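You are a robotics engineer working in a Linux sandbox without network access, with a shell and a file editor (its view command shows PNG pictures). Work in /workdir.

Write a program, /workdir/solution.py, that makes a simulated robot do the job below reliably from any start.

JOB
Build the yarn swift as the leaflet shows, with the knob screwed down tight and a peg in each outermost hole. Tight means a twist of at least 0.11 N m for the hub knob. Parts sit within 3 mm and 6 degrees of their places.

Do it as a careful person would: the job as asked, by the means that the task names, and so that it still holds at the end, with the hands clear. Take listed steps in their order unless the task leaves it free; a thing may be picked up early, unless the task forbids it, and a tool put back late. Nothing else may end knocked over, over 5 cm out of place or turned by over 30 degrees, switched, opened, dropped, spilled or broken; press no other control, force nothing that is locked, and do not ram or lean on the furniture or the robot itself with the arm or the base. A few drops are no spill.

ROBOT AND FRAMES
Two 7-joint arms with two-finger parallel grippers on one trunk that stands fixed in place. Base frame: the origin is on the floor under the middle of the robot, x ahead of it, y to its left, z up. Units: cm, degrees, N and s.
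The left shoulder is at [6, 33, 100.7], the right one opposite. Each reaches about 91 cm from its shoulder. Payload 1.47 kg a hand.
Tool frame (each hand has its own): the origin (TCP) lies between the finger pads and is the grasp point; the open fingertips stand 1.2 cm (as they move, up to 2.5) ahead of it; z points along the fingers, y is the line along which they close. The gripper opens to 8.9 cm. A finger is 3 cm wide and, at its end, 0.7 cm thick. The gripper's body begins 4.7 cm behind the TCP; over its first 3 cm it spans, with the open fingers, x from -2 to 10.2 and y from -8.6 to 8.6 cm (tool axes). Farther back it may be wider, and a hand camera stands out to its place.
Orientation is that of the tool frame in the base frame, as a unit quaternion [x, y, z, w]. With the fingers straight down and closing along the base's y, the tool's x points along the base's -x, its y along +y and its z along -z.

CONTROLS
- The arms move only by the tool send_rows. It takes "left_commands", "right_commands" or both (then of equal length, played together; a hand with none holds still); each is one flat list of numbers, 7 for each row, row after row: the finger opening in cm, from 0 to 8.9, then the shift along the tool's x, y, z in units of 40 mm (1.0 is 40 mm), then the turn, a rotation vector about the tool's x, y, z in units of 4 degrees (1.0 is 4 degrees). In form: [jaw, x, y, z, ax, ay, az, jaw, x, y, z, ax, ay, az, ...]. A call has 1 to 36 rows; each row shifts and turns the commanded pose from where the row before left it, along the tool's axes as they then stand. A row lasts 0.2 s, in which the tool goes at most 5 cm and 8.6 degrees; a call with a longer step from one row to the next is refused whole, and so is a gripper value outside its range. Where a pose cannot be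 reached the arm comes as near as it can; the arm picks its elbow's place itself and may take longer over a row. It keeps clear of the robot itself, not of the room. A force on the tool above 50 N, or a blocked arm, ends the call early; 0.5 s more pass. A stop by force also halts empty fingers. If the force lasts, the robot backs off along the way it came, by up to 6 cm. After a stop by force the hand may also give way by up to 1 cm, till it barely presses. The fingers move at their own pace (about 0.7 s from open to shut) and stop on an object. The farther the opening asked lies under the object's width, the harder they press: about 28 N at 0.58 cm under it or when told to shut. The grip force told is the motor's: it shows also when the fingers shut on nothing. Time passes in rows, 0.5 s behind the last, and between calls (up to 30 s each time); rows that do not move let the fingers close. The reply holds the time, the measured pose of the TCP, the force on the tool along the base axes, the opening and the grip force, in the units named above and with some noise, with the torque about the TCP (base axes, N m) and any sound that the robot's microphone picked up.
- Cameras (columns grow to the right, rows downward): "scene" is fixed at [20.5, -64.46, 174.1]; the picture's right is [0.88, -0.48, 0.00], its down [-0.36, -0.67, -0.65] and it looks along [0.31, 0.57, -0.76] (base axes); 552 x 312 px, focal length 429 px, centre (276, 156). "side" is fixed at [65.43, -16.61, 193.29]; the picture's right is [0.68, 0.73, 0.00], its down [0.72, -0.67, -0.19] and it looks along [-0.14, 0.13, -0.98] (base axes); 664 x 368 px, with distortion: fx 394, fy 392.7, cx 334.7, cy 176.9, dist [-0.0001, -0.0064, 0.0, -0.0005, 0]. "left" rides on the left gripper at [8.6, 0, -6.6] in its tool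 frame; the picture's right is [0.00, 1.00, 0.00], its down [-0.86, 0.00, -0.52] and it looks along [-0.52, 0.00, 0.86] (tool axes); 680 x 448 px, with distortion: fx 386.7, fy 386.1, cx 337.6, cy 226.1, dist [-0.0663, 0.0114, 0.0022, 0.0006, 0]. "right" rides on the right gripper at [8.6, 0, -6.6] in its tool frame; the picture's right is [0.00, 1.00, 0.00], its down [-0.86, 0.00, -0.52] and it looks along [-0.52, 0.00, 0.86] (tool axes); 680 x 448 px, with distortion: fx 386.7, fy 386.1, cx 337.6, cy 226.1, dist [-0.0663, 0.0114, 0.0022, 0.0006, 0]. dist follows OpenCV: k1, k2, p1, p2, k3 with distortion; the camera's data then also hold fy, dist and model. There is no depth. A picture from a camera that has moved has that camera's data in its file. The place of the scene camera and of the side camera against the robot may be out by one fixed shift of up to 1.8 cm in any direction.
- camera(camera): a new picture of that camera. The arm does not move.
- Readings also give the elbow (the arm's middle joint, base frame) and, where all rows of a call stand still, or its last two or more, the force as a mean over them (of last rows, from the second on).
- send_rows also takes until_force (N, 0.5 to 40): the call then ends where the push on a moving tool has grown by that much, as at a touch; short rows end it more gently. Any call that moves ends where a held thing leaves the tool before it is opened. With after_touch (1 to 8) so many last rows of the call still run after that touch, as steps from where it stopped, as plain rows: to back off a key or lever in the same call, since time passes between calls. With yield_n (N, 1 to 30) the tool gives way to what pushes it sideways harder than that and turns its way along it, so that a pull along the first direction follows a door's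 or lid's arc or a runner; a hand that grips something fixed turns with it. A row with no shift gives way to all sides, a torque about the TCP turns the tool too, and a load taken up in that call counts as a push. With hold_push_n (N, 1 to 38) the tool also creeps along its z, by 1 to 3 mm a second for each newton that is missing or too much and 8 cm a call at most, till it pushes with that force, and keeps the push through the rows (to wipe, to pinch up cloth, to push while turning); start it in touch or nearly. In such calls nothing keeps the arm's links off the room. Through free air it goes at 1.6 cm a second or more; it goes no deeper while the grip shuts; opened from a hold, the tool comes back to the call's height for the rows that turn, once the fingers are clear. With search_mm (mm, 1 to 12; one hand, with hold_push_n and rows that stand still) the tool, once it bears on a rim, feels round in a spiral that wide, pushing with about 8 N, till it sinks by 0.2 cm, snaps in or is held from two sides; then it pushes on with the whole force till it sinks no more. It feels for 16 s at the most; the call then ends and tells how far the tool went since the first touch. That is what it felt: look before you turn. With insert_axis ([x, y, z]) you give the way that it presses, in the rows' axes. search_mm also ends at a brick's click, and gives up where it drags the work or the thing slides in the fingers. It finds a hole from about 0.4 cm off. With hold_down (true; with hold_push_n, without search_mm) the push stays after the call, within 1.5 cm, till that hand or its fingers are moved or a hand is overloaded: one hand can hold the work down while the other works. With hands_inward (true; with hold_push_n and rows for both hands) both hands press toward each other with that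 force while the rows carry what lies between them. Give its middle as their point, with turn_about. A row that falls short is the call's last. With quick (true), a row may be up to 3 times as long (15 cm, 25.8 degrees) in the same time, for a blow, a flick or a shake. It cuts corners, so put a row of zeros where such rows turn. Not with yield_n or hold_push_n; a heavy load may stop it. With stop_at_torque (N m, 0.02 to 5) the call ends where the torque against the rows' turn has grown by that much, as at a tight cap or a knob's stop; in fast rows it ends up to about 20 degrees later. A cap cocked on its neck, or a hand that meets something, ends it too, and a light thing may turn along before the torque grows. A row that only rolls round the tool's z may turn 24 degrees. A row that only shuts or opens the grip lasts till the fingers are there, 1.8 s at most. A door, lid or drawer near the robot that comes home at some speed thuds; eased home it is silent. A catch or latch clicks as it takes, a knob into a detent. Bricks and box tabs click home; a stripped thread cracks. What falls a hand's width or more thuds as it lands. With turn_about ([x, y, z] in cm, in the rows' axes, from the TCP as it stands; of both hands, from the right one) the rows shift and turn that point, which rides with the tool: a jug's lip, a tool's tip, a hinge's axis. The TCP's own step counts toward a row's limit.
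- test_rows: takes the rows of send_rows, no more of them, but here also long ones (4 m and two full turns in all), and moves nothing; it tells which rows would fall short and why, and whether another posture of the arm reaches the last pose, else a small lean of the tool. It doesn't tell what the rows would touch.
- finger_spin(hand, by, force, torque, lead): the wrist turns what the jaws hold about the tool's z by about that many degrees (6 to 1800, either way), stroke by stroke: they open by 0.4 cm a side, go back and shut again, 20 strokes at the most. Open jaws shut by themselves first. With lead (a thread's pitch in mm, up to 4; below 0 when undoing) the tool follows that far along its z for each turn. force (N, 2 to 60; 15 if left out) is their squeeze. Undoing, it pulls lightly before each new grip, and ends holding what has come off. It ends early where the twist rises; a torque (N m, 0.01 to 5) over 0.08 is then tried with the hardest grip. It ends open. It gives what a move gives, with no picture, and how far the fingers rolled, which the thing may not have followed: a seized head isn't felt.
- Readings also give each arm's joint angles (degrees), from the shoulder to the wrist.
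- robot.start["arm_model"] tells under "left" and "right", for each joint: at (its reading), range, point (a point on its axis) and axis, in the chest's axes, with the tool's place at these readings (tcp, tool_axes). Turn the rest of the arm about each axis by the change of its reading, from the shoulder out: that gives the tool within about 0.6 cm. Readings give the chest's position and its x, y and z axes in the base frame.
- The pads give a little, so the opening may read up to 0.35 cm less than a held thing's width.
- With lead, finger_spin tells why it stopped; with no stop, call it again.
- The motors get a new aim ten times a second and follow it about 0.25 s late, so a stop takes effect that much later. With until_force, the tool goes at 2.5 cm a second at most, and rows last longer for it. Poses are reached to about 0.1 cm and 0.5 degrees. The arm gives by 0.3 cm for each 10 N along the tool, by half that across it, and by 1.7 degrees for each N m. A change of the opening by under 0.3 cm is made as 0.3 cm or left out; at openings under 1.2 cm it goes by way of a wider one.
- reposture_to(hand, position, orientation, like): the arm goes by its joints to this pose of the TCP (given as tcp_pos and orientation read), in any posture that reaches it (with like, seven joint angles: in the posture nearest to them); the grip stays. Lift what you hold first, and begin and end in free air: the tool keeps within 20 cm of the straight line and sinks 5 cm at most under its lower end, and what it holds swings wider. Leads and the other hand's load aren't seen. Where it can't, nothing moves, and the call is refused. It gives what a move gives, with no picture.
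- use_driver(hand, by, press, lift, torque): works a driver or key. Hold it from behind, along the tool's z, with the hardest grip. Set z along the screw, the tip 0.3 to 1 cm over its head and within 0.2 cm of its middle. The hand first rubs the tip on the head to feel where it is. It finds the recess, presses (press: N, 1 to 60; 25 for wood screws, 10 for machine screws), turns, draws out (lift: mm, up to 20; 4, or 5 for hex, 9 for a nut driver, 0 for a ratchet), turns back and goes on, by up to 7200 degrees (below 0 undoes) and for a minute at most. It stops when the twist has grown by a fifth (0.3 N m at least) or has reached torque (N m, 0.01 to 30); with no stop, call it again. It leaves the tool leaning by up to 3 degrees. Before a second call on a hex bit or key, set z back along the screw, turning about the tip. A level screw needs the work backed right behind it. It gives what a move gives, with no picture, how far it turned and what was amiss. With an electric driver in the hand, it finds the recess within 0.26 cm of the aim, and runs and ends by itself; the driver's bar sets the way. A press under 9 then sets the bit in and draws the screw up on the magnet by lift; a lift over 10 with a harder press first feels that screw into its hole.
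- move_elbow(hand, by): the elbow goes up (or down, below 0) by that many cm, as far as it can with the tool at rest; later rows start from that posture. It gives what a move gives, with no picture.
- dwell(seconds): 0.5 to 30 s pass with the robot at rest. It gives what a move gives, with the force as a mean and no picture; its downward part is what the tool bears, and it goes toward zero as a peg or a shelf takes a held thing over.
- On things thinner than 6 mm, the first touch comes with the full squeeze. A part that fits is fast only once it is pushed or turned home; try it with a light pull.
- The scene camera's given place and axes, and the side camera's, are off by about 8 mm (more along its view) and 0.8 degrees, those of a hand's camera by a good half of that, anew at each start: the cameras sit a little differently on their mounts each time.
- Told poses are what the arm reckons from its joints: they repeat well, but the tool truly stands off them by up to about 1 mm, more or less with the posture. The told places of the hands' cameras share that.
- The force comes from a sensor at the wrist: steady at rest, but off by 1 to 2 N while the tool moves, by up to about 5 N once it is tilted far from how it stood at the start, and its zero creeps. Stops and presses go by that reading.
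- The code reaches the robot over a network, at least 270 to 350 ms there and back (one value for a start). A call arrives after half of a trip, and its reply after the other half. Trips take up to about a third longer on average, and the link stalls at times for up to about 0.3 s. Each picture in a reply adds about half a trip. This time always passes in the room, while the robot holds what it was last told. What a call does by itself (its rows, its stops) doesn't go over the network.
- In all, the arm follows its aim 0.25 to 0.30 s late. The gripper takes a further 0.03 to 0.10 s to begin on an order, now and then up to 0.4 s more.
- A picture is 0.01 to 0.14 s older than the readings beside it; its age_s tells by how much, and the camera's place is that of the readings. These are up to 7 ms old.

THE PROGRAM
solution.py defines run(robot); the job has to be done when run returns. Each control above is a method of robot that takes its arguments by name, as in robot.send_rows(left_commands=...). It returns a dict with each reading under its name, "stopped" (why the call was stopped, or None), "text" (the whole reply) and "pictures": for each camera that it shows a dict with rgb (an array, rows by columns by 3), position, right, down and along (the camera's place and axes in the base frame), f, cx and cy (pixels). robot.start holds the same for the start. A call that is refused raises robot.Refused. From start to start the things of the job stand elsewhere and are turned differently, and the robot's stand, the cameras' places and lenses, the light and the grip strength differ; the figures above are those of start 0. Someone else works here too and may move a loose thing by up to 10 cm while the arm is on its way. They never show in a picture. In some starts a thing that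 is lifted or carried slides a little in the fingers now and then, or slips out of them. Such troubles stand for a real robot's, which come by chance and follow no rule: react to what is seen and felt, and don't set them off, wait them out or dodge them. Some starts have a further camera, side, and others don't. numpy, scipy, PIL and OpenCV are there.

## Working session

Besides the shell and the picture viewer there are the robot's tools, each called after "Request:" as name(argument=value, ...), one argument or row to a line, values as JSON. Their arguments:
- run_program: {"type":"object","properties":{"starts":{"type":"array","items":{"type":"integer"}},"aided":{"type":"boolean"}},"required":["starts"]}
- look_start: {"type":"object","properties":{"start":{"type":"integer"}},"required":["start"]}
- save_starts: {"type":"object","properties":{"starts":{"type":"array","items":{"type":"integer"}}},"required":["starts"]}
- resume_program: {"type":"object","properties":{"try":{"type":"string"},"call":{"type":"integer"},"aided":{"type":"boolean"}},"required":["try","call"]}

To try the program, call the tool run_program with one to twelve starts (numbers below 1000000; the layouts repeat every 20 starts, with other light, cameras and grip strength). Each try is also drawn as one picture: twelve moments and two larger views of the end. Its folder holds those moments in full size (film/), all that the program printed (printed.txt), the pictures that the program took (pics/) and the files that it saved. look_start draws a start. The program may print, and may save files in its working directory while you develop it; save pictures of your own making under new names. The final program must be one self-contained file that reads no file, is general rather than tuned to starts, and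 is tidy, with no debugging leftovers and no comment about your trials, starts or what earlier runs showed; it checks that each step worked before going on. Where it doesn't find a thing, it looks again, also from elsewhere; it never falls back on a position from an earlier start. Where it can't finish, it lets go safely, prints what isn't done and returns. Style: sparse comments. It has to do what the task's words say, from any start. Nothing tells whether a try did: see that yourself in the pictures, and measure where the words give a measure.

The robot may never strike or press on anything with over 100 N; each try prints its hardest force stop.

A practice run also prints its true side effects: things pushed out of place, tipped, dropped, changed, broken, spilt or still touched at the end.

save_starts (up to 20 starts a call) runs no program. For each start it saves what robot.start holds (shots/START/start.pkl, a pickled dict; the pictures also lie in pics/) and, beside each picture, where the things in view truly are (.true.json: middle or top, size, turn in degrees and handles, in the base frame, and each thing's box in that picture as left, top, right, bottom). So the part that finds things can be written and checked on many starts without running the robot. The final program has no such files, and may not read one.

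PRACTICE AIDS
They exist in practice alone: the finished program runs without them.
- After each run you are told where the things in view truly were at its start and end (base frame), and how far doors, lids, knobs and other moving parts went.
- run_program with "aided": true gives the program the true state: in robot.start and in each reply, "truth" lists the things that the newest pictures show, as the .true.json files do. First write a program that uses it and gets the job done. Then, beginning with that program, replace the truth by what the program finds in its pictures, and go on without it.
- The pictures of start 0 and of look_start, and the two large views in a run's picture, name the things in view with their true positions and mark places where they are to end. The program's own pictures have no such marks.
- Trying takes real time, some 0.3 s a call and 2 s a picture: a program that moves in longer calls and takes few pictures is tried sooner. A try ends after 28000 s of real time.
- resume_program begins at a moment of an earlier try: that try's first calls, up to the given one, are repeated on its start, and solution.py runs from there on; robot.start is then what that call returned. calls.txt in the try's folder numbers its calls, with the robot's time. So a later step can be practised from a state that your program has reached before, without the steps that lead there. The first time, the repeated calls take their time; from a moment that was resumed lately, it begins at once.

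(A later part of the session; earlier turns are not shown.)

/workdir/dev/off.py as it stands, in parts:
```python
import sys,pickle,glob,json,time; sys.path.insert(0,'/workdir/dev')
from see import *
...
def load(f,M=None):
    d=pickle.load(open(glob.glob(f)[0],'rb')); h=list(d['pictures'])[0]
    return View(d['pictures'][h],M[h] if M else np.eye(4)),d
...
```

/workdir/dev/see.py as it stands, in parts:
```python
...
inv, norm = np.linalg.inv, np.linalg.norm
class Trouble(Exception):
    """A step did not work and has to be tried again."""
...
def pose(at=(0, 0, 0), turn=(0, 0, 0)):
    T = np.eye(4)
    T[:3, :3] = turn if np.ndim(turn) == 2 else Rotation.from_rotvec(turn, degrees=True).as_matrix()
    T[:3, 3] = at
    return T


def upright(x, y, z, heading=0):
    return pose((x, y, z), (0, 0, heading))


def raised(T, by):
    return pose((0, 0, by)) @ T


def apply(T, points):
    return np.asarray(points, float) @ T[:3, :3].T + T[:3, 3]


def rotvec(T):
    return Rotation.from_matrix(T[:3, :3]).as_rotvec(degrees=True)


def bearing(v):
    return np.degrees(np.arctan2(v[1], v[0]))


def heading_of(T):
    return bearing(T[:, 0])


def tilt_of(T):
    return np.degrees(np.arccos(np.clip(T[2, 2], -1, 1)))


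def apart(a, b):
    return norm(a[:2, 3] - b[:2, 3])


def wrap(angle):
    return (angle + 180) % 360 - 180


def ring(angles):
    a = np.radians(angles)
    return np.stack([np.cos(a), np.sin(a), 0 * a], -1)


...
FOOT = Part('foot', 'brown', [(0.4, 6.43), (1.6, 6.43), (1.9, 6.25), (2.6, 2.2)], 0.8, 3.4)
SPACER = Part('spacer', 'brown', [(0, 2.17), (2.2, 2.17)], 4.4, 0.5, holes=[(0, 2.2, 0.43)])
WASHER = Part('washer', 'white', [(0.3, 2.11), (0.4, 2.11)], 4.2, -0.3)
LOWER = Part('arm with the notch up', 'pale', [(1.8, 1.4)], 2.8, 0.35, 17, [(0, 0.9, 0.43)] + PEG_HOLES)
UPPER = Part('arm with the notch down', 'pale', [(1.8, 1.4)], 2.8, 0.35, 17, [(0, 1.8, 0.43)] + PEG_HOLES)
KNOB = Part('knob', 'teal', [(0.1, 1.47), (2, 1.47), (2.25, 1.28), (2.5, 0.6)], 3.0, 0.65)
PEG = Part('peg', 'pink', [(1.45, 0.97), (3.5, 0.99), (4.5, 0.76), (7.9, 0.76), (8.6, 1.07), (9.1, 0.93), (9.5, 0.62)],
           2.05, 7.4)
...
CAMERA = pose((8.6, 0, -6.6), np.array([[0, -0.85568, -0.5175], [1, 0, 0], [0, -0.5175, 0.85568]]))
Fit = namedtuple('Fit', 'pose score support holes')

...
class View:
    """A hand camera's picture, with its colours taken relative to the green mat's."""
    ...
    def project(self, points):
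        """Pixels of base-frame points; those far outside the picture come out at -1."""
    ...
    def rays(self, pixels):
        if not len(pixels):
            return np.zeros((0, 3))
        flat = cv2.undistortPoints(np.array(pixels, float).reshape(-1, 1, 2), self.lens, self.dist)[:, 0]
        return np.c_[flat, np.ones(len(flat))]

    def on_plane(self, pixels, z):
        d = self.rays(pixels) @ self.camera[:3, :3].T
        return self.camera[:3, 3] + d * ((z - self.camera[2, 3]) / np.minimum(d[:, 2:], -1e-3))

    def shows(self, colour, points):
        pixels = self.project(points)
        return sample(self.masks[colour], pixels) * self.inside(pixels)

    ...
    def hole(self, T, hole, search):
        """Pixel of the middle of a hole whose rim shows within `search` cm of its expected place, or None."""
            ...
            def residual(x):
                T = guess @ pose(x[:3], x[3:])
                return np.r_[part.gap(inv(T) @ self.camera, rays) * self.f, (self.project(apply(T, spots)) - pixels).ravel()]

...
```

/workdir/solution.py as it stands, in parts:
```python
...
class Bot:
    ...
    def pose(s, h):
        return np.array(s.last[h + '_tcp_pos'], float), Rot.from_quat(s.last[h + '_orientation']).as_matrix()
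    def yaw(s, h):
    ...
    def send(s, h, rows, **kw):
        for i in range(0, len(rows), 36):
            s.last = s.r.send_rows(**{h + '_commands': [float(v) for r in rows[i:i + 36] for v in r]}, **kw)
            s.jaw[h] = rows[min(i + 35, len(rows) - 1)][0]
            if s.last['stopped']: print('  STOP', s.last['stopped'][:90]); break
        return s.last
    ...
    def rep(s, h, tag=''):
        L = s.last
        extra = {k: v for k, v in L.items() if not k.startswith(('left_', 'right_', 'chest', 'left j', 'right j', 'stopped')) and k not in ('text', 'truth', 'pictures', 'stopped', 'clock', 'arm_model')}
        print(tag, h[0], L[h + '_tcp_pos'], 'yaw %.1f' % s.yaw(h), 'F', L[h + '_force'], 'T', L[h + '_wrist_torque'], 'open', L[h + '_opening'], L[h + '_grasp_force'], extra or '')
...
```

View /workdir/v/a.jpg

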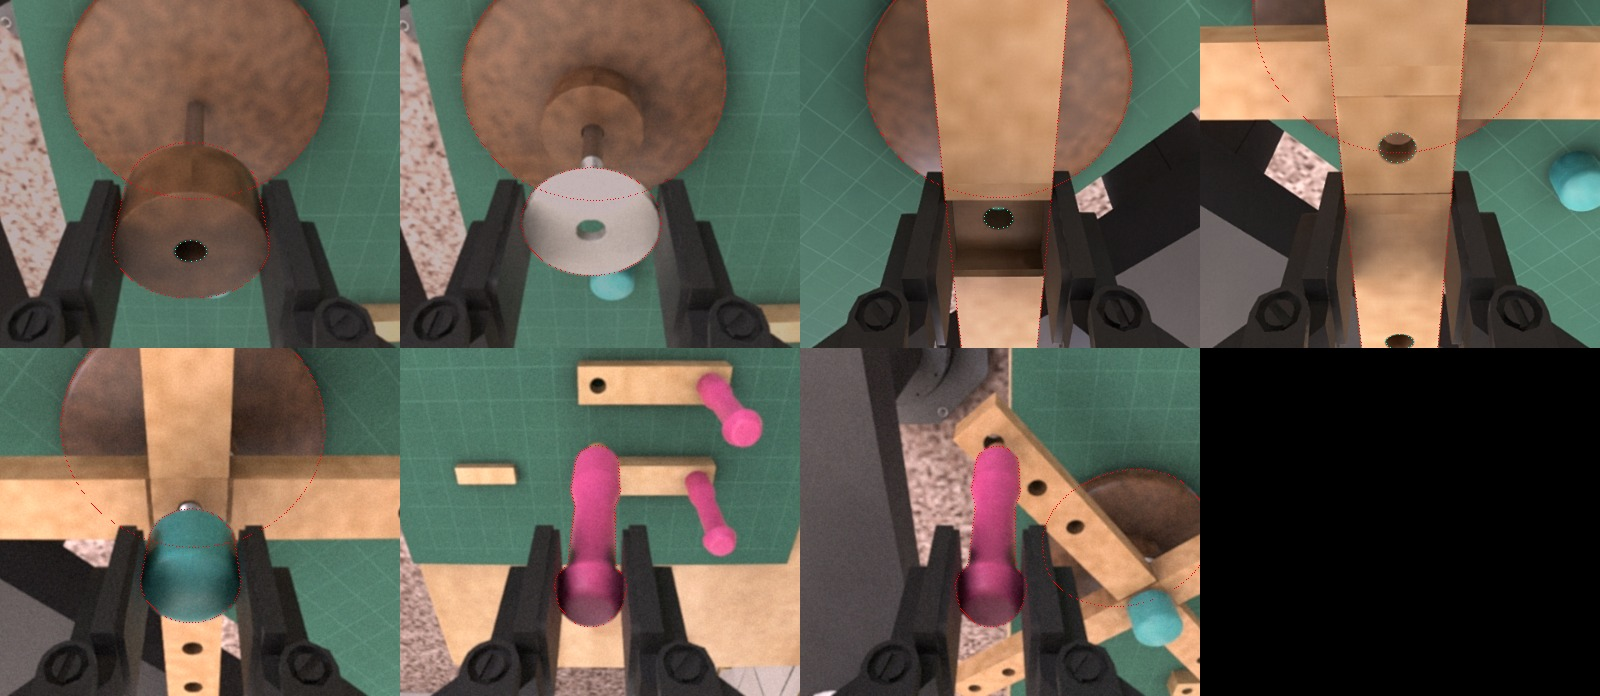

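```bash
cd /workdir; sed -i "s/\[(0.3, 2.11), (0.4, 2.11)\]/[(0, 2.1), (0.4, 2.1)]/" dev/see.py; cat >> dev/see.py <<'E'

    def plan(self, colour, z):
        """Where the colour shows on the level z, over the cells of GRID."""
        return self.shows(colour, np.dstack([GRID, np.full(GRID.shape[:2], z)])).astype(np.float32)

    def spots(self, colour, z, inner, outer, weights, least):
        """Places on the level z where a disc of one radius stands out from the ring round it."""
        n = int(outer / CELL) + 1
        r = CELL * np.hypot(*np.mgrid[-n:n + 1, -n:n + 1])
        zones = r <= inner, (r > inner + 0.25) & (r <= outer)
        match = cv2.filter2D(self.plan(colour, z), -1, sum(w * zone / zone.sum() for w, zone in zip(weights, zones)))
        match = cv2.GaussianBlur(match, (0, 0), 0.7)
        peaks = (match > least) & (match == ndimage.maximum_filter(match, n + 2))
        return GRID[peaks][np.argsort(-match[peaks])]

    def find(self, part, floor, allowed):
        """Fits of the upright parts of this kind that stand on the level floor, or a little over it."""
        if part.half:
            return self.find_arms(part, floor, allowed)
        top = part.h[part.r > 0.99 * part.radius].max()
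        seeds = self.spots(part.colour, floor + top, part.radius - 0.1, part.radius + 0.9, (1, -0.7), 0.45)
        fits = [self.fit(part, upright(x, y, floor), (1, 1, 0.6, 0.1, 0.1, 0.1)) for x, y in seeds[allowed(seeds)][:10]]
        body = part.cloud * (0.7, 0.7, 1)
        return [fit for fit in fits if fit.support > 0.5 and abs(fit.pose[2, 3] - floor) < 2
                and self.shows(part.colour, apply(fit.pose, body)).mean() > 0.7]

    def find_arms(self, part, floor, allowed):
        pits = self.spots('pale', floor + part.height, 0.35, 1.25, (-1, 1), 0.65)
        pits, fits = pits[allowed(pits)], []
        for i, j in np.argwhere(abs(norm(pits[:, None] - pits, axis=2) - 7) < 0.5):
            T = upright(*(pits[i] + (pits[j] - pits[i]) * 15.5 / norm(pits[j] - pits[i])), floor, bearing(pits[j] - pits[i]))
            expected = apply(T, [(x, 0, 0) for x, _, _ in part.holes])[:, :2]
            if (norm(expected[:, None] - pits, axis=2).min(axis=1) < 1.2).sum() >= 4:
                fit = self.fit(part, T, (1, 1, 0.6, 0.1, 0.3, 3), 1.1)
                if len(fit.holes) >= 4 and part.holes[0] in fit.holes:
                    fits.append(fit)
        return fits

    def spokes(self, hub, z, count, near, span):
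        """Heading of the arms that lie on the hub with their tops at the level z."""
        headings = near + np.arange(-span, span, 0.5)
        along = ring(headings[:, None] + np.arange(count) * 360 / count)[:, :, None]
        across = np.cross((0, 0, 1), along)
        line = np.r_[hub[:2, 3], z] + along * np.arange(5, 16.6, 0.5)[:, None]
        match = sum(w * self.shows('pale', line + across * y) for y, w in ((-1.9, -0.6), (-0.9, 1), (0.9, 1), (1.9, -0.6)))
        return headings[ndimage.gaussian_filter1d(match.sum(axis=(1, 2)), 3).argmax()]
E
python - <<'E'
s=open('/workdir/dev/see.py').read()
s=s.replace("Fit = namedtuple","CELL = 0.2\nGRID = np.stack(np.meshgrid(np.arange(10, 90, CELL), np.arange(-65, 80, CELL), indexing='ij'), -1)\nFit = namedtuple")
open('/workdir/dev/see.py','w').write(s)
E
cat > /tmp/t5.py <<'E'
import sys,os; sys.path.insert(0,'/workdir/dev')
from off import *
NAME={FOOT:'foot',SPACER:'spacer',WASHER:'washer',KNOB:'knob',PEG:'peg',LOWER:'swift arm',UPPER:'swift arm'}
for d in sorted(glob.glob('runs/011_start*')):
    if not os.path.exists(d+'/truth.pkl'): continue
    T=pickle.load(open(d+'/truth.pkl','rb')); b=np.array([t for t in T if 'board' in t['name']][0]['centre'][:2])
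    out={p:[] for p in NAME}; t0=time.time()
    for f in sorted(glob.glob(d+'/shot_0[1-6]*.pkl')):
        v,dd=load(f)
        for p in NAME:
            tr=[t for t in (dd['truth'] or [])+T if NAME[p] in t['name'] and (not p.half or (t['tilt']>90)==(p is UPPER))]
            for fit in v.find(p,75.3,lambda q:(abs(q-b)<[22,54]).all(axis=1)):
                e=min(norm(fit.pose[:2,3]-t['centre'][:2]) for t in tr)
                out[p].append((e,fit.support,fit.pose[2,3]-75.3,f[-13:-11]))
    print(d[9:],'%.1fs'%(time.time()-t0),' '.join('%s %d(%.1f)'%(p.name[:4] if not p.half else p.name[-2:],sum(o[0]<1.5 for o in O),max([o[0] for o in O if o[0]<1.5]+[0])) for p,O in out.items()),'FALSE',[(p.name[-6:],round(o[0]),round(float(o[1]),2)) for p,O in out.items() for o in O if o[0]>=1.5])
E
python /tmp/t5.py
```

```text
start0 5.7s foot 4(1.2) spac 3(1.3) wash 2(1.3) knob 4(1.5) peg 12(1.2) up 5(1.3) wn 2(0.6) FALSE [('washer', 2, 0.74), ('tch up', 8, 0.91), ('h down', 8, 0.81), ('h down', 8, 0.81)]
start1 7.1s foot 6(0.2) spac 3(0.3) wash 4(0.9) knob 4(0.5) peg 16(0.2) up 5(0.4) wn 6(0.5) FALSE [('h down', 11, 0.94), ('h down', 11, 0.94), ('h down', 11, 0.65)]
start10 6.7s foot 6(0.7) spac 6(0.6) wash 4(0.5) knob 3(0.3) peg 14(0.6) up 8(0.5) wn 3(0.5) FALSE [('tch up', 15, 0.76), ('tch up', 15, 0.76)]
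start11 6.9s foot 2(0.6) spac 2(0.6) wash 3(0.6) knob 3(0.6) peg 15(0.9) up 5(0.7) wn 5(0.2) FALSE [('h down', 8, 1.01), ('h down', 8, 1.01)]
start14 5.3s foot 4(0.9) spac 4(0.9) wash 3(1.0) knob 3(0.7) peg 12(0.8) up 0(0.0) wn 0(0.0) FALSE []
start3 7.5s foot 4(0.2) spac 2(0.3) wash 3(1.3) knob 2(0.2) peg 14(0.5) up 6(0.3) wn 5(0.4) FALSE [('tch up', 8, 0.71), ('h down', 8, 1.01), ('h down', 8, 0.56)]
start4 7.2s foot 4(0.5) spac 6(0.6) wash 4(0.5) knob 4(0.4) peg 14(0.5) up 6(0.7) wn 6(0.6) FALSE [('tch up', 8, 0.83), ('tch up', 8, 0.83), ('tch up', 8, 0.82), ('tch up', 8, 0.82), ('h down', 8, 0.97), ('h down', 8, 0.99), ('h down', 8, 0.77)]
start5 7.5s foot 2(0.5) spac 2(0.9) wash 2(0.7) knob 3(0.4) peg 11(0.2) up 7(0.3) wn 6(0.3) FALSE [('tch up', 10, 0.99), ('tch up', 10, 0.99)]
start6 7.8s foot 4(0.5) spac 2(0.2) wash 3(0.5) knob 6(0.6) peg 11(0.5) up 8(0.5) wn 7(0.6) FALSE [('tch up', 8, 0.96), ('tch up', 8, 0.96), ('tch up', 8, 0.9), ('h down', 8, 0.64), ('h down', 8, 0.64)]
start7 8.1s foot 4(0.6) spac 3(0.5) wash 4(0.8) knob 2(0.7) peg 14(0.9) up 7(0.6) wn 6(0.7) FALSE [('tch up', 16, 0.76), ('tch up', 16, 0.76), ('tch up', 16, 0.76), ('tch up', 16, 0.76), ('h down', 16, 0.8), ('h down', 16, 0.8), ('h down', 16, 0.68)]
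start8 6.1s foot 4(1.0) spac 4(0.9) wash 4(1.5) knob 3(0.9) peg 14(1.0) up 3(0.5) wn 3(0.5) FALSE [('tch up', 10, 0.8), ('tch up', 10, 0.8), ('h down', 10, 0.73), ('h down', 10, 0.73)]
start9 6.5s foot 4(0.9) spac 5(1.1) wash 4(0.5) knob 4(0.7) peg 16(0.8) up 5(0.2) wn 6(0.2) FALSE [('h down', 8, 0.92), ('h down', 8, 0.92), ('h down', 8, 0.6)]
```

```bash
cd /workdir; python - <<'E'
s=open('/workdir/dev/see.py').read()
s=s.replace("""                if len(fit.holes) >= 4 and part.holes[0] in fit.holes:
                    fits.append(fit)
        return fits
""","""                if len(fit.holes) >= 4 and self.is_kind(part, fit.pose):
                    fits.append(fit)
        return fits

    def is_kind(self, arm, T):
        \"\"\"The two arms differ in the height of their middle hole's rim.\"\"\"
        pixel = self.hole(T, (0, 1.35, 0.43), 0.8)
        if pixel is None:
            return False
        low, high = norm(self.project(apply(T, [(0, 0, 0.9), (0, 0, 1.8)])) - pixel, axis=1)
        return (high - low if arm is LOWER else low - high) > 1.2
""")
open('/workdir/dev/see.py','w').write(s)
E
python /tmp/t5.py | cut -c1-220
cat > dev/act.py <<'E'


# Moving

DOWN = pose(turn=(180, 0, 0))


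def fingertips(opening):
    """How far the fingertips stand ahead of the tool's origin."""
    return np.sqrt(5.5 ** 2 - (opening / 2 - 0.9) ** 2) - 3.0


def over(x, y, z, heading, pitch=0):
    """Tool pointing down with its camera toward the heading; pitch swings the fingers that way."""
    return upright(x, y, z, heading) @ DOWN @ pose(turn=(0, pitch, 0))


def room_for_hand(T, width, opening, points):
    """Least distance of the fingers and the gripper's body, coming down to the pose T, from these tops."""
    x, y, z = apply(inv(T), points).T
    y, tip = abs(y), fingertips(width)

    def distance(x_mid, x_half, y_low, y_high, z_low):
        d = np.stack([abs(x - x_mid) - x_half, np.maximum(y_low - y, y - y_high), (z - z_low) * 2])
        return (norm(np.maximum(d, 0), axis=0) + np.minimum(d.max(axis=0), 0)).min()

    return min(distance(0, 1.6, width / 2, opening / 2 + 1.6, tip), distance(0, 2, width / 2, opening / 2 + 4.2, -1.8),
               distance(4.1, 6.1, -9, 8.6, -4.7))


class Hand:
    def __init__(self, robot, side):
        self.robot, self.side, self.sign = robot, side, 1 if side == 'left' else -1
        self.shoulder = np.add(robot.start['chest position'], robot.start['arm_model'][side]['point'][0])
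        self.state = robot.start
        self.jaw = 8.9
        self.mount = np.eye(4)
        self.sag, self.lean = np.zeros(3), np.eye(3)
        self.part = self.held = None
        self.parked = False

    def read(self, name):
        return self.state[f'{self.side}_{name}']

    def reading(self):
        return pose(self.read('tcp_pos'), Rotation.from_quat(self.read('orientation')).as_matrix())

    def pose(self):
        T = self.reading()
        return pose(T[:3, 3] + self.sag, self.lean @ T[:3, :3])

    def look(self):
        """Takes a picture. Its camera data tell the tool's pose better than the plain readings do."""
        view = View(self.robot.camera(camera=self.side)['pictures'][self.side], self.mount)
        T = self.reading()
        self.sag, self.lean = view.tool[:3, 3] - T[:3, 3], view.tool[:3, :3] @ T[:3, :3].T
        return view

    def roll(self, T):
        """About the angle of the last wrist joint at this pose."""
        return wrap(bearing(T[:, 1]) + 90 - bearing(T[:3, 3] - self.shoulder))

    def spare(self, T):
        """Reach to spare at this pose, outward and inward; below zero it is out of reach."""
        out = T[:3, 3] - self.shoulder
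        flange = out - 24.7 * T[:3, 2]
        across = flange - (flange @ T[:3, 2]) * T[:3, 2]
        return min(63 - norm(flange - 7.6 * across / norm(across)), norm(out[:2]) - 24)

    def rows(self, start, end, roll, pace):
        turn = start[:3, :3].T @ end[:3, :3]
        axis = np.cross((0, 0, 1), turn[:, 2])
        swing = axis / (norm(axis) + 1e-9) * tilt_of(turn)
        twist = heading_of(pose(turn=-swing)[:3, :3] @ turn)
        sweep = wrap(bearing(end[:3, 3] - self.shoulder) - bearing(start[:3, 3] - self.shoulder))
        twist += 360 * round((roll - self.roll(end) - sweep - twist) / 360)
        shift = end[:3, 3] - start[:3, 3]
        n = int(max(norm(shift) / pace, np.hypot(norm(swing), twist) / 8)) + 1
        way = [pose(start[:3, 3] + s * shift) @ pose(turn=start[:3, :3]) @ pose(turn=s * swing) @ pose(turn=(0, 0, s * twist))
               for s in np.linspace(0, 1, n + 1)]
        steps = [inv(a) @ b for a, b in zip(way, way[1:])]
        return [[self.jaw, *step[:3, 3] / 4, *rotvec(step) / 4] for step in steps]

    def send(self, rows, **stops):
        """Plays the rows; tells whether they were cut short."""
        self.parked = False
        for i in range(0, len(rows), 36):
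            flat = [float(v) for row in rows[i:i + 36] for v in row]
            self.state = self.robot.send_rows(**{self.side + '_commands': flat}, **stops)
            if self.state['stopped']:
                return True
        return False

    def as_read(self, T):
        return pose(T[:3, 3] - self.sag, self.lean.T @ T[:3, :3])

    def move(self, *targets, pace=4.0, rest=1, **stops):
        way = [self.reading()] + [self.as_read(T) for T in targets]
        roll, rows = self.sign * self.read('joint angles')[6], []
        for start, end in zip(way, way[1:]):
            rows += self.rows(start, end, roll, pace) + [[self.jaw] + [0] * 6] * rest
            roll = self.roll(end)
        stopped = self.send(rows, **stops)
        self.check_load()
        miss = inv(way[-1]) @ self.reading()
        if stopped or norm(miss[:3, 3]) > 1 or norm(rotvec(miss)) > 4:
            raise Trouble(f"the {self.side} hand fell short of its pose ({self.state['stopped'] or 'out of reach'})")

    def press(self, depth, force, pace):
        """Goes straight down till it is pushed back; returns the part of the way that is left."""
        start = self.reading()
        self.send(self.rows(start, raised(start, -depth), self.roll(start), pace), until_force=force)
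        self.check_load()
        return depth - (start[2, 3] - self.reading()[2, 3])

    def fingers(self, opening):
        self.jaw = opening
        self.send([[opening] + [0] * 6])
        return self.read('opening')

    def let_go(self, opening):
        self.part = self.held = None
        self.fingers(opening)

    def check_load(self):
        if self.part and self.read('opening') < self.part.width / 2:
            name, self.part, self.held = self.part.name, None, None
            raise Trouble(f'the {name} slipped out of the fingers')

    def unwind(self, T):
        """Goes to the pose T in the plain posture with the elbow up."""
        like = [-self.sign * bearing(T[:3, 3] - self.shoulder), 0, 0, 100, 0, 80, self.sign * self.roll(T)]
        self.state = self.robot.reposture_to(hand=self.side, position=T[:3, 3].tolist(), like=[float(a) for a in like],
                                             orientation=Rotation.from_matrix(T[:3, :3]).as_quat().tolist())


# The job

POST_TOP = 8.3
SEATS = {SPACER: 2.6, WASHER: 4.8, LOWER: 5.2, UPPER: 5.2, KNOB: 7.15}
ARM_GRIP_OFFSET = 3.6
PIN_LENGTH = 1.5
TIGHT = 0.16
HEADINGS = np.arange(0, 360, 5.0)


class Job:
    def __init__(self, robot):
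        self.robot = robot
        self.hands = [Hand(robot, 'left'), Hand(robot, 'right')]
        self.board, self.half = upright(48, 7, 75), np.array([19, 44])
        self.mat_seen = np.zeros(GRID.shape[:2], bool)
        self.loose = {part: [] for part in (FOOT, SPACER, WASHER, LOWER, UPPER, KNOB, PEG)}
        self.built = []
        self.hub = None
        self.cross = 0
        self.pegged = set()

    @property
    def floor(self):
        return self.board[2, 3]

    # What stands where

    def on_board(self, points):
        """How far inside the board's edge the points lie."""
        local = (np.asarray(points)[..., :2] - self.board[:2, 3]) @ self.board[:2, :2]
        return (self.half - abs(local)).min(axis=-1)

    def seat(self, part, heading=0):
        return upright(*self.hub[:2, 3], self.hub[2, 3] + SEATS[part], heading)

    def peg_seat(self, heading):
        return self.seat(UPPER, heading) @ pose((15.5, 0, UPPER.height - PIN_LENGTH))

    def assembly(self):
        things = [(part, self.seat(part, self.cross + 90 * (part is UPPER))) for part in self.built]
        things += [(PEG, self.peg_seat(self.cross + 90 * k)) for k in self.pegged]
        return things + ([(FOOT, self.hub)] if self.hub is not None else [])

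    def obstacles(self, but=None):
        things = [(part, T) for part, poses in self.loose.items() for T in poses if T is not but] + self.assembly()
        points = [apply(T, part.cloud) for part, T in things]
        points += [apply(T, [(0, 0, POST_TOP)]) for part, T in things if part is FOOT]
        leaflet = [(self.half[0] + 1.5 + 0.45 * h, y, h - 1) for h in (2, 6, 9, 14, 20, 26) for y in range(-44, 45, 2)]
        return np.vstack(points + [apply(self.board, leaflet)])

    def clutter(self, view, part, T):
        """Low wooden things, such as racks, that the picture shows on the board round a part."""
        pixels = np.argwhere(ndimage.binary_erosion(view.masks['wood'], iterations=2))[::5, ::-1]
        pixels = pixels[part.gap(inv(T) @ view.camera, view.rays(pixels)) * view.f > 4]
        points = view.on_plane(pixels, self.floor + 0.8)
        return points[(self.on_board(points) > 1) & (norm(points - T[:3, 3], axis=1) < 9)] + (0, 0, 0.8)

    def note_board(self, view):
        self.mat_seen |= view.plan('mat', self.floor) > 0.5
        labels, count = ndimage.label(ndimage.binary_opening(self.mat_seen, iterations=5))
        if count:
            cells = GRID[labels == np.bincount(labels.ravel())[1:].argmax() + 1]
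            middle, size, angle = cv2.minAreaRect(np.float32(cells))
            quarters = round(angle / 90)
            self.board = upright(*middle, self.floor, angle - 90 * quarters)
            self.half = np.array(size[::-1] if quarters % 2 else size) / 2

    def note_parts(self, view, found):
        def allowed(points):
            pixels = view.project(np.c_[points, np.full(len(points), top)])
            free = (self.on_board(points) > -12) & (points[:, 0] < self.board[0, 3] + self.half[0] + 4)
            for other, T in self.assembly():
                free &= other.gap(inv(T) @ view.camera, view.rays(pixels)) > 0
            return free

        for part, fits in found.items():
            top = self.floor + part.height
            for fit in view.find(part, self.floor, allowed):
                same = [other for other in fits if apart(other.pose, fit.pose) < 2.5]
                if all(fit.support > other.support for other in same):
                    fits[:] = [other for other in fits if apart(other.pose, fit.pose) >= 2.5] + [fit]

    def survey(self, shift=(0, 0)):
        """Looks the whole board over from above and notes where the loose parts are."""
        found = {part: [] for part in self.loose if part not in self.built and (part is not FOOT or self.hub is None)}
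        for hand, offsets in zip(self.hands, ((26, 4), (-8, -26))):
            for y in offsets:
                x, y, z = apply(self.board, (shift[0] - 1, shift[1] + y, 36))
                self.go(hand, self.in_reach(hand, over(x, y, z, 0, 26)))
                view = hand.look()
                if self.hub is None:
                    self.note_board(view)
                self.note_parts(view, found)
        for part, fits in found.items():
            count = 4 - len(self.pegged) if part is PEG else 1
            self.loose[part] = [fit.pose for fit in sorted(fits, key=lambda fit: -fit.support)[:count]]

    def search(self, *parts):
        for shift in ((0, 0), (5, 9), (-6, -9), (6, -5)):
            if all(self.loose[part] for part in parts):
                return
            self.survey(shift)
        missing = [part.name for part in parts if not self.loose[part]]
        if missing:
            raise Trouble('the ' + ' and the '.join(missing) + ' could not be found')

    # Getting about

    def in_reach(self, hand, T):
        toward = np.r_[hand.shoulder[:2] - T[:2, 3], 0]
        while hand.spare(T) < 1 and norm(hand.shoulder[:2] - T[:2, 3]) > 30:
            T = pose(toward / norm(toward)) @ T
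        return T

    def rest_pose(self, hand):
        return over(32, 56 * hand.sign, self.floor + 34, 40 * hand.sign)

    def park(self, hand):
        if not hand.parked:
            self.travel(hand, self.rest_pose(hand))
            hand.parked = True

    def travel(self, hand, target):
        """Up, across and down, with the fingers and what they hold clear of all that lies on the way."""
        start, points = hand.pose(), self.obstacles()
        line = np.linspace(start[:2, 3], target[:2, 3], 30)
        off = norm(points[:, None, :2] - line, axis=2).min(axis=1)
        hanging = [(14, -4.7), (hand.jaw / 2 + 5, 2.5)]
        if hand.part:
            hanging.append((max(hand.part.half + ARM_GRIP_OFFSET * bool(hand.part.half), hand.part.radius) + 2.5, hand.held[2, 3]))
        level = max(points[off < radius, 2].max(initial=self.floor + 1.6) + down + 1.3 for radius, down in hanging)
        up, above = (raised(T, max(0, level - T[2, 3])) for T in (start, target))
        way = [T for T, end in ((up, start), (above, target)) if T[2, 3] > end[2, 3]]
        hand.move(*way, target, pace=3.0 if hand.part else 4.5)

    def go(self, hand, target):
        for other in self.hands:
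            if other is not hand:
                self.park(other)
        self.travel(hand, target)

    def ready(self):
        for hand in self.hands:
            here = hand.pose()
            hand.move(raised(here, max(0.5, self.floor + 35 - here[2, 3])))
        for hand in self.hands:
            hand.unwind(self.rest_pose(hand))
            hand.parked = True

    def hand_for(self, T):
        spare = [min(hand.spare(over(*T[:2, 3], self.floor + z, 0)) for z in (3, 16)) for hand in self.hands]
        return self.hands[int(np.argmax(np.minimum(spare, 14) + 0.01 * np.array(spare)))]

    def facing(self, hand, T, headings=HEADINGS):
        """Of these headings the one nearest to the hand's present one that leaves the wrist room to turn."""
        now = hand.roll(hand.pose())
        rolls = np.array([hand.roll(over(*T[:3, 3], a)) for a in headings])
        return headings[np.argmin(abs(rolls - now) + 3 * np.maximum(abs(rolls) - 90, 0))]

    # Picking up

    def grip_for(self, hand, part, T, clutter=np.zeros((0, 3))):
        """The tool's pose for taking a part, turned so as to leave most room, and the part's pose to go with it."""
        points = np.vstack([self.obstacles(but=T), clutter])
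        points = points[norm(points[:, :2] - T[:2, 3], axis=1) < 22]
        height = max(part.grip, self.floor + 0.12 - T[2, 3]) + fingertips(part.width)
        grip = pose((-ARM_GRIP_OFFSET * bool(part.half), 0, height)) @ DOWN
        now = hand.roll(hand.pose())

        def merit(turned):
            tool = turned @ grip
            room = room_for_hand(tool, part.width, self.opening_for(part), points) if len(points) else 9
            roll = hand.roll(tool)
            strain = 0.008 * max(abs(roll) - 110, 0) + 0.2 * max(abs(roll) - 155, 0)
            return min(room, 1.5) - strain - 0.001 * abs(roll - now) + min(hand.spare(tool), 0)

        headings = heading_of(T) + np.array([0, 180]) if part.half else HEADINGS
        turned = max((upright(*T[:3, 3], a) for a in headings), key=merit)
        return turned @ grip, turned

    @staticmethod
    def opening_for(part):
        return part.width + 1.8

    def refit(self, view, part, T, gate):
        """The pose of a loose part that was last seen at T, or None if it is not there."""
        fit = view.fit(part, T, (1, 1, 0.6, 0.1, 0.1, 3), gate)
        good = len(fit.holes) >= 3 and view.is_kind(part, fit.pose) if part.half else fit.support > 0.4
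        if not good:
            return None
        if part not in (WASHER, PEG) and self.hub is not None and abs(fit.pose[2, 3] - self.floor) < 0.5:
            fit = view.fit(part, upright(*fit.pose[:2, 3], self.floor, heading_of(fit.pose)), (1, 1, 0.04, 0.1, 0.1, 3), 0.4)
        return fit.pose

    def pick(self, part):
        self.search(part)
        poses = self.loose[part]
        poses.sort(key=lambda T: apart(T, self.board))
        hand = self.hand_for(poses[0])
        hand.jaw = self.opening_for(part)
        tool, T = self.grip_for(hand, part, poses[0])
        for look in range(5):
            hover = max(9 if look == 0 or part.half or part is FOOT else 5, 0) if part is not PEG else 5
            (self.go if look == 0 else self.travel)(hand, raised(tool, hover))
            view = hand.look()
            seen = self.refit(view, part, T, 1.8 if look == 0 else 0.8)
            if seen is None:
                poses.clear()
                raise Trouble(f'the {part.name} is not where it was')
            poses[0] = seen
            tool, T = self.grip_for(hand, part, seen, self.clutter(view, part, seen) if part not in (FOOT, PEG) else np.zeros((0, 3)))
            if look and apart(tool, view.tool) < 0.3 and abs(wrap(heading_of(tool) - heading_of(view.tool))) < 12:
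                break
        hand.move(raised(tool, 3.5))
        if hand.press(hand.pose()[2, 3] - tool[2, 3], 5, 0.3) > 0.3:
            poses.clear()
            raise Trouble(f'the fingers met something on the way to the {part.name}')
        T = upright(*T[:3, 3], heading_of(T))
        opening = hand.fingers(0)
        del poses[0]
        if not part.width - 0.45 < opening < part.width + 0.3:
            poses.clear()
            hand.let_go(self.opening_for(part))
            raise Trouble(f'the fingers did not close on the {part.name}')
        hand.part, hand.held = part, inv(hand.pose()) @ T
        hand.held = pose((hand.held[0, 3], 0, hand.held[2, 3])) @ DOWN
        return hand

    def in_hand(self, hand, view):
        """Measures how the held part sits between the fingers."""
        part = hand.part
        expected = view.tool @ hand.held
        swing = 3 if part is PEG else 0.2
        firm = view.fit(part, expected, (0.3, 0.3, 0.04, swing, 0.3, 0.3), 0.5)
        free = view.fit(part, expected, (1, 0.3, 1, swing, 8, 0.3), 1.0)
        fit = free if free.score > 1.15 * firm.score + 10 else firm
        if fit.score < 60:
            raise Trouble(f'the {part.name} is not seen in the fingers')
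        hand.held = inv(view.tool) @ fit.pose

    # The foot

    def site_margin(self, xy):
        """By how much a place for the foot leaves room for both hands and for the arms to swing."""
        margins = [self.on_board(xy) - 9]
        for hand in self.hands:
            d = norm(xy - hand.shoulder[:2], axis=1)
            margins += [(59 - d) / 2, d - 32]
        for part, room in ((PEG, 18.5), (SPACER, 9), (KNOB, 9.5), (WASHER, 10), (LOWER, 9), (UPPER, 12)):
            for T in self.loose[part]:
                margins.append(norm(xy[:, None] - apply(T, part.cloud)[:, :2], axis=2).min(axis=1) - room)
        return np.min(margins, axis=0)

    def best_site(self):
        here = self.loose[FOOT][0][:2, 3]
        cells = GRID[::5, ::5].reshape(-1, 2)
        sites = np.vstack([here, cells[self.on_board(cells) > 7]])
        worth = np.minimum(self.site_margin(sites), 2.5) - 0.02 * norm(sites - here, axis=1)
        worth[0] += 2
        return sites[worth.argmax()]

    def stand_foot(self):
        """Leaves the foot where it is if there is room to build, or else carries it by its post to such a place."""
        self.search(*self.loose)
        site = self.best_site()
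        if norm(site - self.loose[FOOT][0][:2, 3]) > 1.5:
            hand = self.pick(FOOT)
            start = hand.pose()
            target = over(*site, start[2, 3] + 1, self.facing(hand, upright(*site, 0)))
            self.travel(hand, target)
            hand.press(1.3, 3, 0.15)
            hand.let_go(self.opening_for(FOOT))
            self.loose[FOOT] = [hand.pose() @ DOWN @ pose((0, 0, self.floor - hand.pose()[2, 3]))]
            hand.move(raised(hand.pose(), 8))
        for hand in self.hands[::-1]:
            self.calibrate(hand)
        self.hub = self.loose[FOOT].pop()

    def calibrate(self, hand):
        """Finds how the camera really sits on the hand, from views of the foot from all sides."""
        foot, views = self.loose[FOOT][0], []
        ahead = bearing(foot[:3, 3] - hand.shoulder)
        hand.jaw = 8.9
        for roll, height, side, pitch in ((-120, 13, 0, 0), (-60, 22, 0, 0), (0, 14, 6, 18), (0, 14, -6, -18),
                                          (60, 22, 0, 0), (120, 13, 0, 0)):
            T = over(*foot[:2, 3], foot[2, 3], ahead + roll, pitch) @ pose((0, side, -height))
            self.go(hand, self.in_reach(hand, T))
            views.append(hand.look())
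            foot = self.refit(views[-1], FOOT, foot, 1.8)
            if foot is None:
                self.loose[FOOT].clear()
                raise Trouble('the foot is not where it was')
        for _ in range(2):
            seen = []
            for view in views:
                view.camera = view.told @ hand.mount
                seen.append((inv(view.told) @ view.fit(FOOT, foot, (2, 2, 2, 0.05, 0.05, 0.05), 1.5).pose)[:3, 3])

            def scatter(x):
                return np.ravel([apply(view.told @ pose(x[:3], x[3:6]), p) - foot[:3, 3] - x[6:] for view, p in zip(views, seen)])

            x, miss = solve(scatter, [0.4] * 3 + [0.6] * 3 + [9] * 3, 0.03 ** -2)
            hand.mount, foot = pose(x[:3], x[3:6]) @ hand.mount, upright(*foot[:3, 3] + x[6:])
        if miss.std() > 0.12:
            hand.mount = np.eye(4)
            self.loose[FOOT].clear()
            raise Trouble('the foot moved while it was measured')
        self.loose[FOOT] = [foot]
        self.board[2, 3] = foot[2, 3]

    def see_hub(self, view):
        guess = upright(*self.hub[:2, 3], self.floor)
        fit = view.fit(FOOT, guess, (1, 1, 0.07, 0.05, 0.05, 0.05))
        if fit.support < 0.15:
            raise Trouble('the foot is not where it was')
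        self.hub = upright(*fit.pose[:3, 3])

    # Putting on

    def align(self, hand, aim, gap, tolerance):
        """Brings the held part to `gap` over the pose that aim(view) gives, looking and correcting in turn."""
        for look in range(8):
            view = hand.look()
            self.in_hand(hand, view)
            target = raised(aim(view), gap)
            miss = inv(target) @ view.tool @ hand.held
            if norm(miss[:2, 3]) < tolerance * (1 + look / 8) and abs(miss[2, 3]) < 0.3 and norm(rotvec(miss)) < 1.2:
                return gap + miss[2, 3]
            tool = target @ inv(hand.held)
            hand.move(raised(tool, 0.4), tool, pace=1.0, rest=0)
        raise Trouble(f'the {hand.part.name} could not be lined up')

    def cross_heading(self):
        """Heading for the first arm that keeps both arms off the knob and the first off the second."""
        def room(heading):
            first, second = (apply(self.seat(LOWER, heading + a), LOWER.cloud) for a in (0, 90))
            pairs = [(np.vstack([first, second]), apply(T, KNOB.cloud)) for T in self.loose[KNOB]]
            pairs += [(first, apply(T, UPPER.cloud)) for T in self.loose[UPPER]]
            return min([6] + [norm(a[:, None, :2] - b[:, :2], axis=2).min() for a, b in pairs])

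        rooms = np.array([room(a) for a in HEADINGS])
        return HEADINGS[rooms > rooms.max() - 0.5]

    def see_cross(self, view, span=20):
        """Updates the cross's heading from a picture; returns the fit of one of its arms."""
        self.cross = view.spokes(self.hub, self.seat(LOWER)[2, 3] + LOWER.height, 4 if UPPER in self.built else 2, self.cross, span)
        return self.see_arm(view, 0)

    def see_arm(self, view, quarter):
        fit = view.fit(UPPER, self.seat(UPPER, self.cross + 90 * quarter), (0.15, 0.15, 0.1, 1.5, 2, 3))
        if len(fit.holes) < 2:
            raise Trouble('the arms on the hub are not seen well')
        self.cross = heading_of(fit.pose) - 90 * quarter
        return fit.pose

    def put_on_post(self, part):
        """Takes a part and lowers it onto the post's tip; returns the hand, its way to the seat and that seat."""
        hand = self.pick(part)
        hand.move(raised(hand.pose(), 2.5))
        self.in_hand(hand, hand.look())
        headings = self.cross_heading() if part is LOWER else self.cross + np.array([90, 270]) if part is UPPER else HEADINGS
        heading = self.facing(hand, self.hub, headings)
        depth = POST_TOP - SEATS[part]

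        def aim(view):
            nonlocal heading
            self.see_hub(view)
            if part is UPPER:
                self.see_cross(view)
                heading = self.cross + 90 + 180 * round((heading - self.cross - 90) / 180)
            return raised(self.seat(part, heading), depth)

        self.travel(hand, raised(self.seat(part, heading), depth + 2) @ inv(hand.held))
        for attempt in range(3):
            gap = self.align(hand, aim, 0.6, 0.05)
            left = hand.press(gap + (0.3 if part is KNOB else 1.6), 4, 0.1)
            if part is KNOB:
                return hand, heading
            if left < 0.2 and hand.press(depth - 1.6 + left + 0.1, 5, 0.15) < 0.7:
                return hand, heading
            hand.move(raised(hand.pose(), POST_TOP + 1 - (hand.pose() @ hand.held)[2, 3] + self.floor), pace=1.0)
        raise Trouble(f'the {part.name} does not go onto the post')

    def fit_part(self, part):
        hand, heading = self.put_on_post(part)
        hand.let_go(part.width + 1.2)
        self.built.append(part)
        if part is LOWER:
            self.cross = heading
        hand.move(raised(hand.pose(), 9))
        hand.look()

    def fit_knob(self):
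        hand, _ = self.put_on_post(KNOB)
        hand.part = hand.held = None
        for _ in range(5):
            hand.state = self.robot.finger_spin(hand=hand.side, by=1800, lead=1.0, torque=TIGHT)
            if 'twist' in (hand.state['stopped'] or ''):
                break
        hand.let_go(KNOB.width + 1.2)
        self.built.append(KNOB)
        hand.move(raised(hand.pose(), 7))
        hand.look()

    # The pegs

    def hole_margin(self, hand, heading):
        T = self.peg_seat(heading)
        tool = over(*T[:2, 3], T[2, 3] + 14, 0)
        return min([hand.spare(tool) - 1, self.on_board(T[:2, 3]) - 4] + [apart(T, peg) - 4 for peg in self.loose[PEG]])

    def swing(self, hand, start, turn):
        """Turns the cross, with the open fingers astride the arm that points along `start`."""
        def astride(angle, flip):
            return self.seat(UPPER, angle) @ upright(10.5, 0, 0.8 + fingertips(4.2), flip) @ DOWN

        angles = np.linspace(start, start + turn, int(abs(turn) / 7) + 2)
        flip = min((0, 180), key=lambda flip: max(abs(hand.roll(astride(a, flip))) for a in angles))
        hand.jaw = 4.2
        self.go(hand, raised(astride(start, flip), 3))
        if hand.press(3, 3, 0.2) > 0.3:
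            raise Trouble('the fingers met the arm they were to turn')
        hand.move(*[astride(a, flip) for a in angles[1:]], rest=0)
        self.cross += turn - 2.5 * np.sign(turn)
        hand.move(raised(hand.pose(), 4))

    def overview(self, hand):
        ahead = bearing(self.hub[:3, 3] - hand.shoulder)
        self.go(hand, self.in_reach(hand, over(*self.hub[:2, 3], self.floor + 24, ahead, 12)))
        view = hand.look()
        self.see_hub(view)
        self.see_cross(view, 45)
        return view

    def fit_peg(self):
        self.search(PEG)
        hand = self.hand_for(min(self.loose[PEG], key=lambda T: apart(T, self.board)))
        self.overview(hand)
        turns = np.arange(-180, 181, 10)
        options = [(min(self.hole_margin(hand, self.cross + 90 * k + turn), 2) - 1.5 * bool(turn) - 0.003 * abs(turn), k, turn)
                   for k in range(4) if k not in self.pegged for turn in turns]
        _, k, turn = max(options)
        if turn:
            self.swing(hand, self.cross + 90 * k, turn)
            self.overview(hand)
        hand = self.pick(PEG)
        hand.move(raised(hand.pose(), 3), pace=1.0)
        self.in_hand(hand, hand.look())
        radial = self.cross + 90 * k
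        heading = self.facing(hand, self.peg_seat(radial), radial + np.array([90, 270]))

        def aim(view):
            return upright(*apply(self.see_arm(view, k), (15.5, 0, UPPER.height)), heading)

        self.travel(hand, upright(*self.peg_seat(radial)[:3, 3] + (0, 0, PIN_LENGTH + 2), heading) @ inv(hand.held))
        for attempt in range(4):
            gap = self.align(hand, aim, 0.8, 0.04)
            left = hand.press(gap + PIN_LENGTH - 0.1, 2.5, 0.08)
            view = hand.look()
            self.in_hand(hand, view)
            sunk = aim(view)[2, 3] - (view.tool @ hand.held)[2, 3]
            if sunk > 0.9:
                break
            hand.move(raised(hand.pose(), PIN_LENGTH + 1 - left), pace=0.5)
        else:
            raise Trouble('the peg does not go into its hole')
        hand.let_go(PEG.width + 1.2)
        self.pegged.add(k)
        hand.move(raised(hand.pose(), 5), pace=1.5)
        hand.look()

    # The whole

    def recover(self):
        for hand in self.hands:
            if hand.part:
                raise Trouble('holding')
            if not hand.parked:
                hand.move(raised(hand.pose(), 8))

    def steps(self):
        yield 'stand the foot', self.stand_foot
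        for part in (SPACER, WASHER, LOWER, UPPER):
            yield f'put on the {part.name}', lambda part=part: self.fit_part(part)
        yield 'screw down the knob', self.fit_knob
        for n in range(4):
            yield f'put in peg {n + 1}', self.fit_peg

    def attempt(self, step):
        for tries_left in reversed(range(4)):
            try:
                return step()
            except Trouble as why:
                print('trouble:', why)
                if not tries_left:
                    raise
                self.recover()

    def build(self):
        self.ready()
        for name, step in self.steps():
            self.attempt(step)
        for hand in self.hands:
            self.park(hand)


def run(robot):
    Job(robot).build()
E
cat > dev/shim.py <<'E'


# ---- development shim ----
import pickle, time, traceback, os
np.set_printoptions(precision=2, suppress=True, linewidth=200)
LOG = open('log.txt', 'w')
def log(*a): print(*a, file=LOG, flush=True)
class Spy:
    def __init__(s, r): s.r = r; s.start = r.start; s.Refused = r.Refused; s.n = CALL0; s.truth = {}; s.clock = 0
    def __getattr__(s, k):
        f = getattr(s.r, k)
        def g(**kw):
            out = f(**kw); s.n += 1; s.clock = out.get('clock', s.clock)
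            if k == 'camera': s.seen = out.get('truth'); s.pic = out['pictures'][kw['camera']]
            elif k != 'test_rows':
                h = kw.get('hand') or ('left' if 'left_commands' in kw else 'right')
                n = len(kw.get(h + '_commands', [])) // 7
                log(f'  #{s.n} {s.clock:.0f}s {k[:6]} {h[0]} n={n}', out[h + '_tcp_pos'], 'F', out[h + '_force'], 'open', out[h + '_opening'], 'j', [round(a) for a in out[h + '_joint angles']], {a: out[a] for a in ('fingers rolled', 'strokes') if a in out} or '', 'STOP ' + out['stopped'] if out['stopped'] else '')
            return out
        return g
def fmt(T): return f'{T[:3,3]} hd {heading_of(T):.1f} tilt {min(tilt_of(T),180-tilt_of(T)):.1f}'
TRUE = {'foot': 'foot', 'spacer': 'spacer', 'washer': 'washer', 'knob': 'knob', 'peg': 'peg'}
def truth(part, T):
    c = [t for t in SPY.seen or [] if TRUE.get(part.name, 'swift arm') in t['name']]
    if not c: return ''
    t = min(c, key=lambda t: norm(np.array(t['centre'][:2]) - T[:2, 3]))
    return f"true {t['centre'][:2]} z {t['foot_top_z'][0]} yaw {t['yaw']} tilt {t['tilt']}"
_look = Hand.look
def look(self):
    v = _look(self); v.n = SPY.n
    fr = traceback.extract_stack()[-2]
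    log(f'#{SPY.n} look {self.side[0]} in {fr.name}', fmt(v.tool))
    if SAVE:
        pic = dict(SPY.pic); pic['rgb'] = cv2.imencode('.png', pic['rgb'])[1]
        pickle.dump(dict(pic=pic, mount=self.mount, truth=SPY.seen, where=fr.name, side=self.side, part=self.part and self.part.name, held=self.held, opening=self.read('opening'), hub=JOB.hub, floor=JOB.floor, cross=JOB.cross), open(f'v_{SPY.n:04d}.pkl', 'wb'))
    return v
Hand.look = look
_fit = View.fit
def fit(self, part, T, sigma, gate=0.8):
    f = _fit(self, part, T, sigma, gate); who = traceback.extract_stack()[-2].name
    if who not in ('find', 'find_arms', 'calibrate', '<listcomp>'):
        D = inv(T) @ f.pose
        log(f'    {who} {part.name[-6:]} {fmt(f.pose)} d {D[:3,3]} {rotvec(D)} sc {f.score:.0f} su {f.support:.2f} h {len(f.holes)}', truth(part, f.pose))
    return f
View.fit = fit
_solve = solve
def solve(residual, sigma, *a, **k):
    x, e = _solve(residual, sigma, *a, **k)
    if residual.__name__ == 'scatter': log('    calib', x, 'std %.3f' % e.std())
    return x, e
_survey = Job.survey
def survey(self, *a, **k):
    _survey(self, *a, **k); log('board', fmt(self.board), self.half)
    for p, L in self.loose.items(): log('   ', p.name, [fmt(T) for T in L])
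Job.survey = survey
def dump(job):
    names = lambda p: p and p.name
    d = {k: v for k, v in vars(job).items() if k not in ('robot', 'hands', 'loose', 'built')}
    d['loose'] = {p.name: L for p, L in job.loose.items()}; d['built'] = [p.name for p in job.built]
    d['hands'] = [{k: (names(v) if k == 'part' else v) for k, v in vars(h).items() if k not in ('robot', 'state')} for h in job.hands]
    return d
_steps = Job.steps
def steps(self):
    for i, (name, step) in enumerate(_steps(self)):
        if i < STEP0: continue
        if i >= STEP1: return
        log(f'=== step {i} {name} at call {SPY.n}')
        pickle.dump((i, SPY.n, dump(self)), open(f'state_{i}.pkl', 'wb'))
        yield name, step
Job.steps = steps
_print = print
def print(*a, **k):
    _print(*a, **k)
    if 'file' not in k: _print('!!!', *a, file=LOG, flush=True)
STEP0 = CALL0 = 0
def run(robot):
    global SPY, JOB, STEP0, CALL0
    if RESUME: STEP0, CALL0, d = pickle.loads(RESUME)
    SPY = Spy(robot)
    if RESUME:
        SPY.start = {**SPY.r.dwell(seconds=0.5), 'chest position': [0, 0, 100.7], 'arm_model': {'left': {'point': [[6, 33, 0]]}, 'right': {'point': [[6, -33, 0]]}}}; SPY.n += 1
    JOB = job = Job(SPY)
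    if RESUME:
        P = {p.name: p for p in job.loose}
        for h, v in zip(job.hands, d.pop('hands')): vars(h).update(v); h.part = P.get(h.part)
        job.loose = {P[k]: v for k, v in d.pop('loose').items()}; job.built = [P[k] for k in d.pop('built')]
        vars(job).update(d); job.ready = lambda: None
    t = time.time()
    try: job.build()
    except Exception: print(traceback.format_exc()[-600:])
    print('calls', SPY.n, 'clock %.0f' % SPY.clock, 'real %.0f' % (time.time() - t))
E
cat > dev/mk.py <<'E'
"""mk.py [final] [resume=runs/X/state_i.pkl] [until=n] [extra=file] [save=0]"""
import sys,pickle,zlib,base64
a=dict(x.split('=') if '=' in x else (x,1) for x in sys.argv[1:])
s=open('/workdir/dev/see.py').read()+open('/workdir/dev/act.py').read()
if 'final' not in a:
    r='None'
    if 'resume' in a:
        b=open(a['resume'],'rb').read(); print('resume at call',pickle.loads(b)[1]); r='__import__("zlib").decompress(__import__("base64").b64decode(%r))'%base64.b64encode(zlib.compress(b))
    s+='\nRESUME = %s\nSTEP1 = %s\nSAVE = %s\n'%(r,a.get('until',99),a.get('save',1))+open('/workdir/dev/shim.py').read()
    if 'extra' in a: s+=open(a['extra']).read()
open('/workdir/solution.py','w').write(s); compile(s,'s','exec')
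E
python dev/mk.py
```

```text
start0 6.1s foot 4(1.2) spac 3(1.3) wash 2(1.3) knob 4(1.5) peg 12(1.2) up 5(1.3) wn 1(0.6) FALSE [('washer', 2, 0.74)]
start1 7.5s foot 6(0.2) spac 3(0.3) wash 4(0.9) knob 4(0.5) peg 16(0.2) up 5(0.4) wn 6(0.5) FALSE []
start10 7.2s foot 6(0.7) spac 6(0.6) wash 4(0.5) knob 3(0.3) peg 14(0.6) up 8(0.5) wn 1(0.5) FALSE []
start11 6.7s foot 2(0.6) spac 2(0.6) wash 3(0.6) knob 3(0.6) peg 15(0.9) up 4(0.1) wn 5(0.2) FALSE []
start14 5.3s foot 4(0.9) spac 4(0.9) wash 3(1.0) knob 3(0.7) peg 12(0.8) up 0(0.0) wn 0(0.0) FALSE []
start3 7.3s foot 4(0.2) spac 2(0.3) wash 3(1.3) knob 2(0.2) peg 14(0.5) up 5(0.3) wn 5(0.4) FALSE []
start4 7.0s foot 4(0.5) spac 6(0.6) wash 4(0.5) knob 4(0.4) peg 14(0.5) up 2(0.6) wn 6(0.6) FALSE []
start5 7.6s foot 2(0.5) spac 2(0.9) wash 2(0.7) knob 3(0.4) peg 11(0.2) up 7(0.3) wn 6(0.3) FALSE []
start6 7.5s foot 4(0.5) spac 2(0.2) wash 3(0.5) knob 6(0.6) peg 11(0.5) up 8(0.5) wn 4(0.6) FALSE []
start7 8.0s foot 4(0.6) spac 3(0.5) wash 4(0.8) knob 2(0.7) peg 14(0.9) up 6(0.6) wn 4(0.7) FALSE []
start8 5.9s foot 4(1.0) spac 4(0.9) wash 4(1.5) knob 3(0.9) peg 14(1.0) up 3(0.5) wn 3(0.5) FALSE [('h down', 10, 0.73), ('h down', 10, 0.73)]
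start9 6.6s foot 4(0.9) spac 5(1.1) wash 4(0.5) knob 4(0.7) peg 16(0.8) up 5(0.2) wn 6(0.2) FALSE []
```

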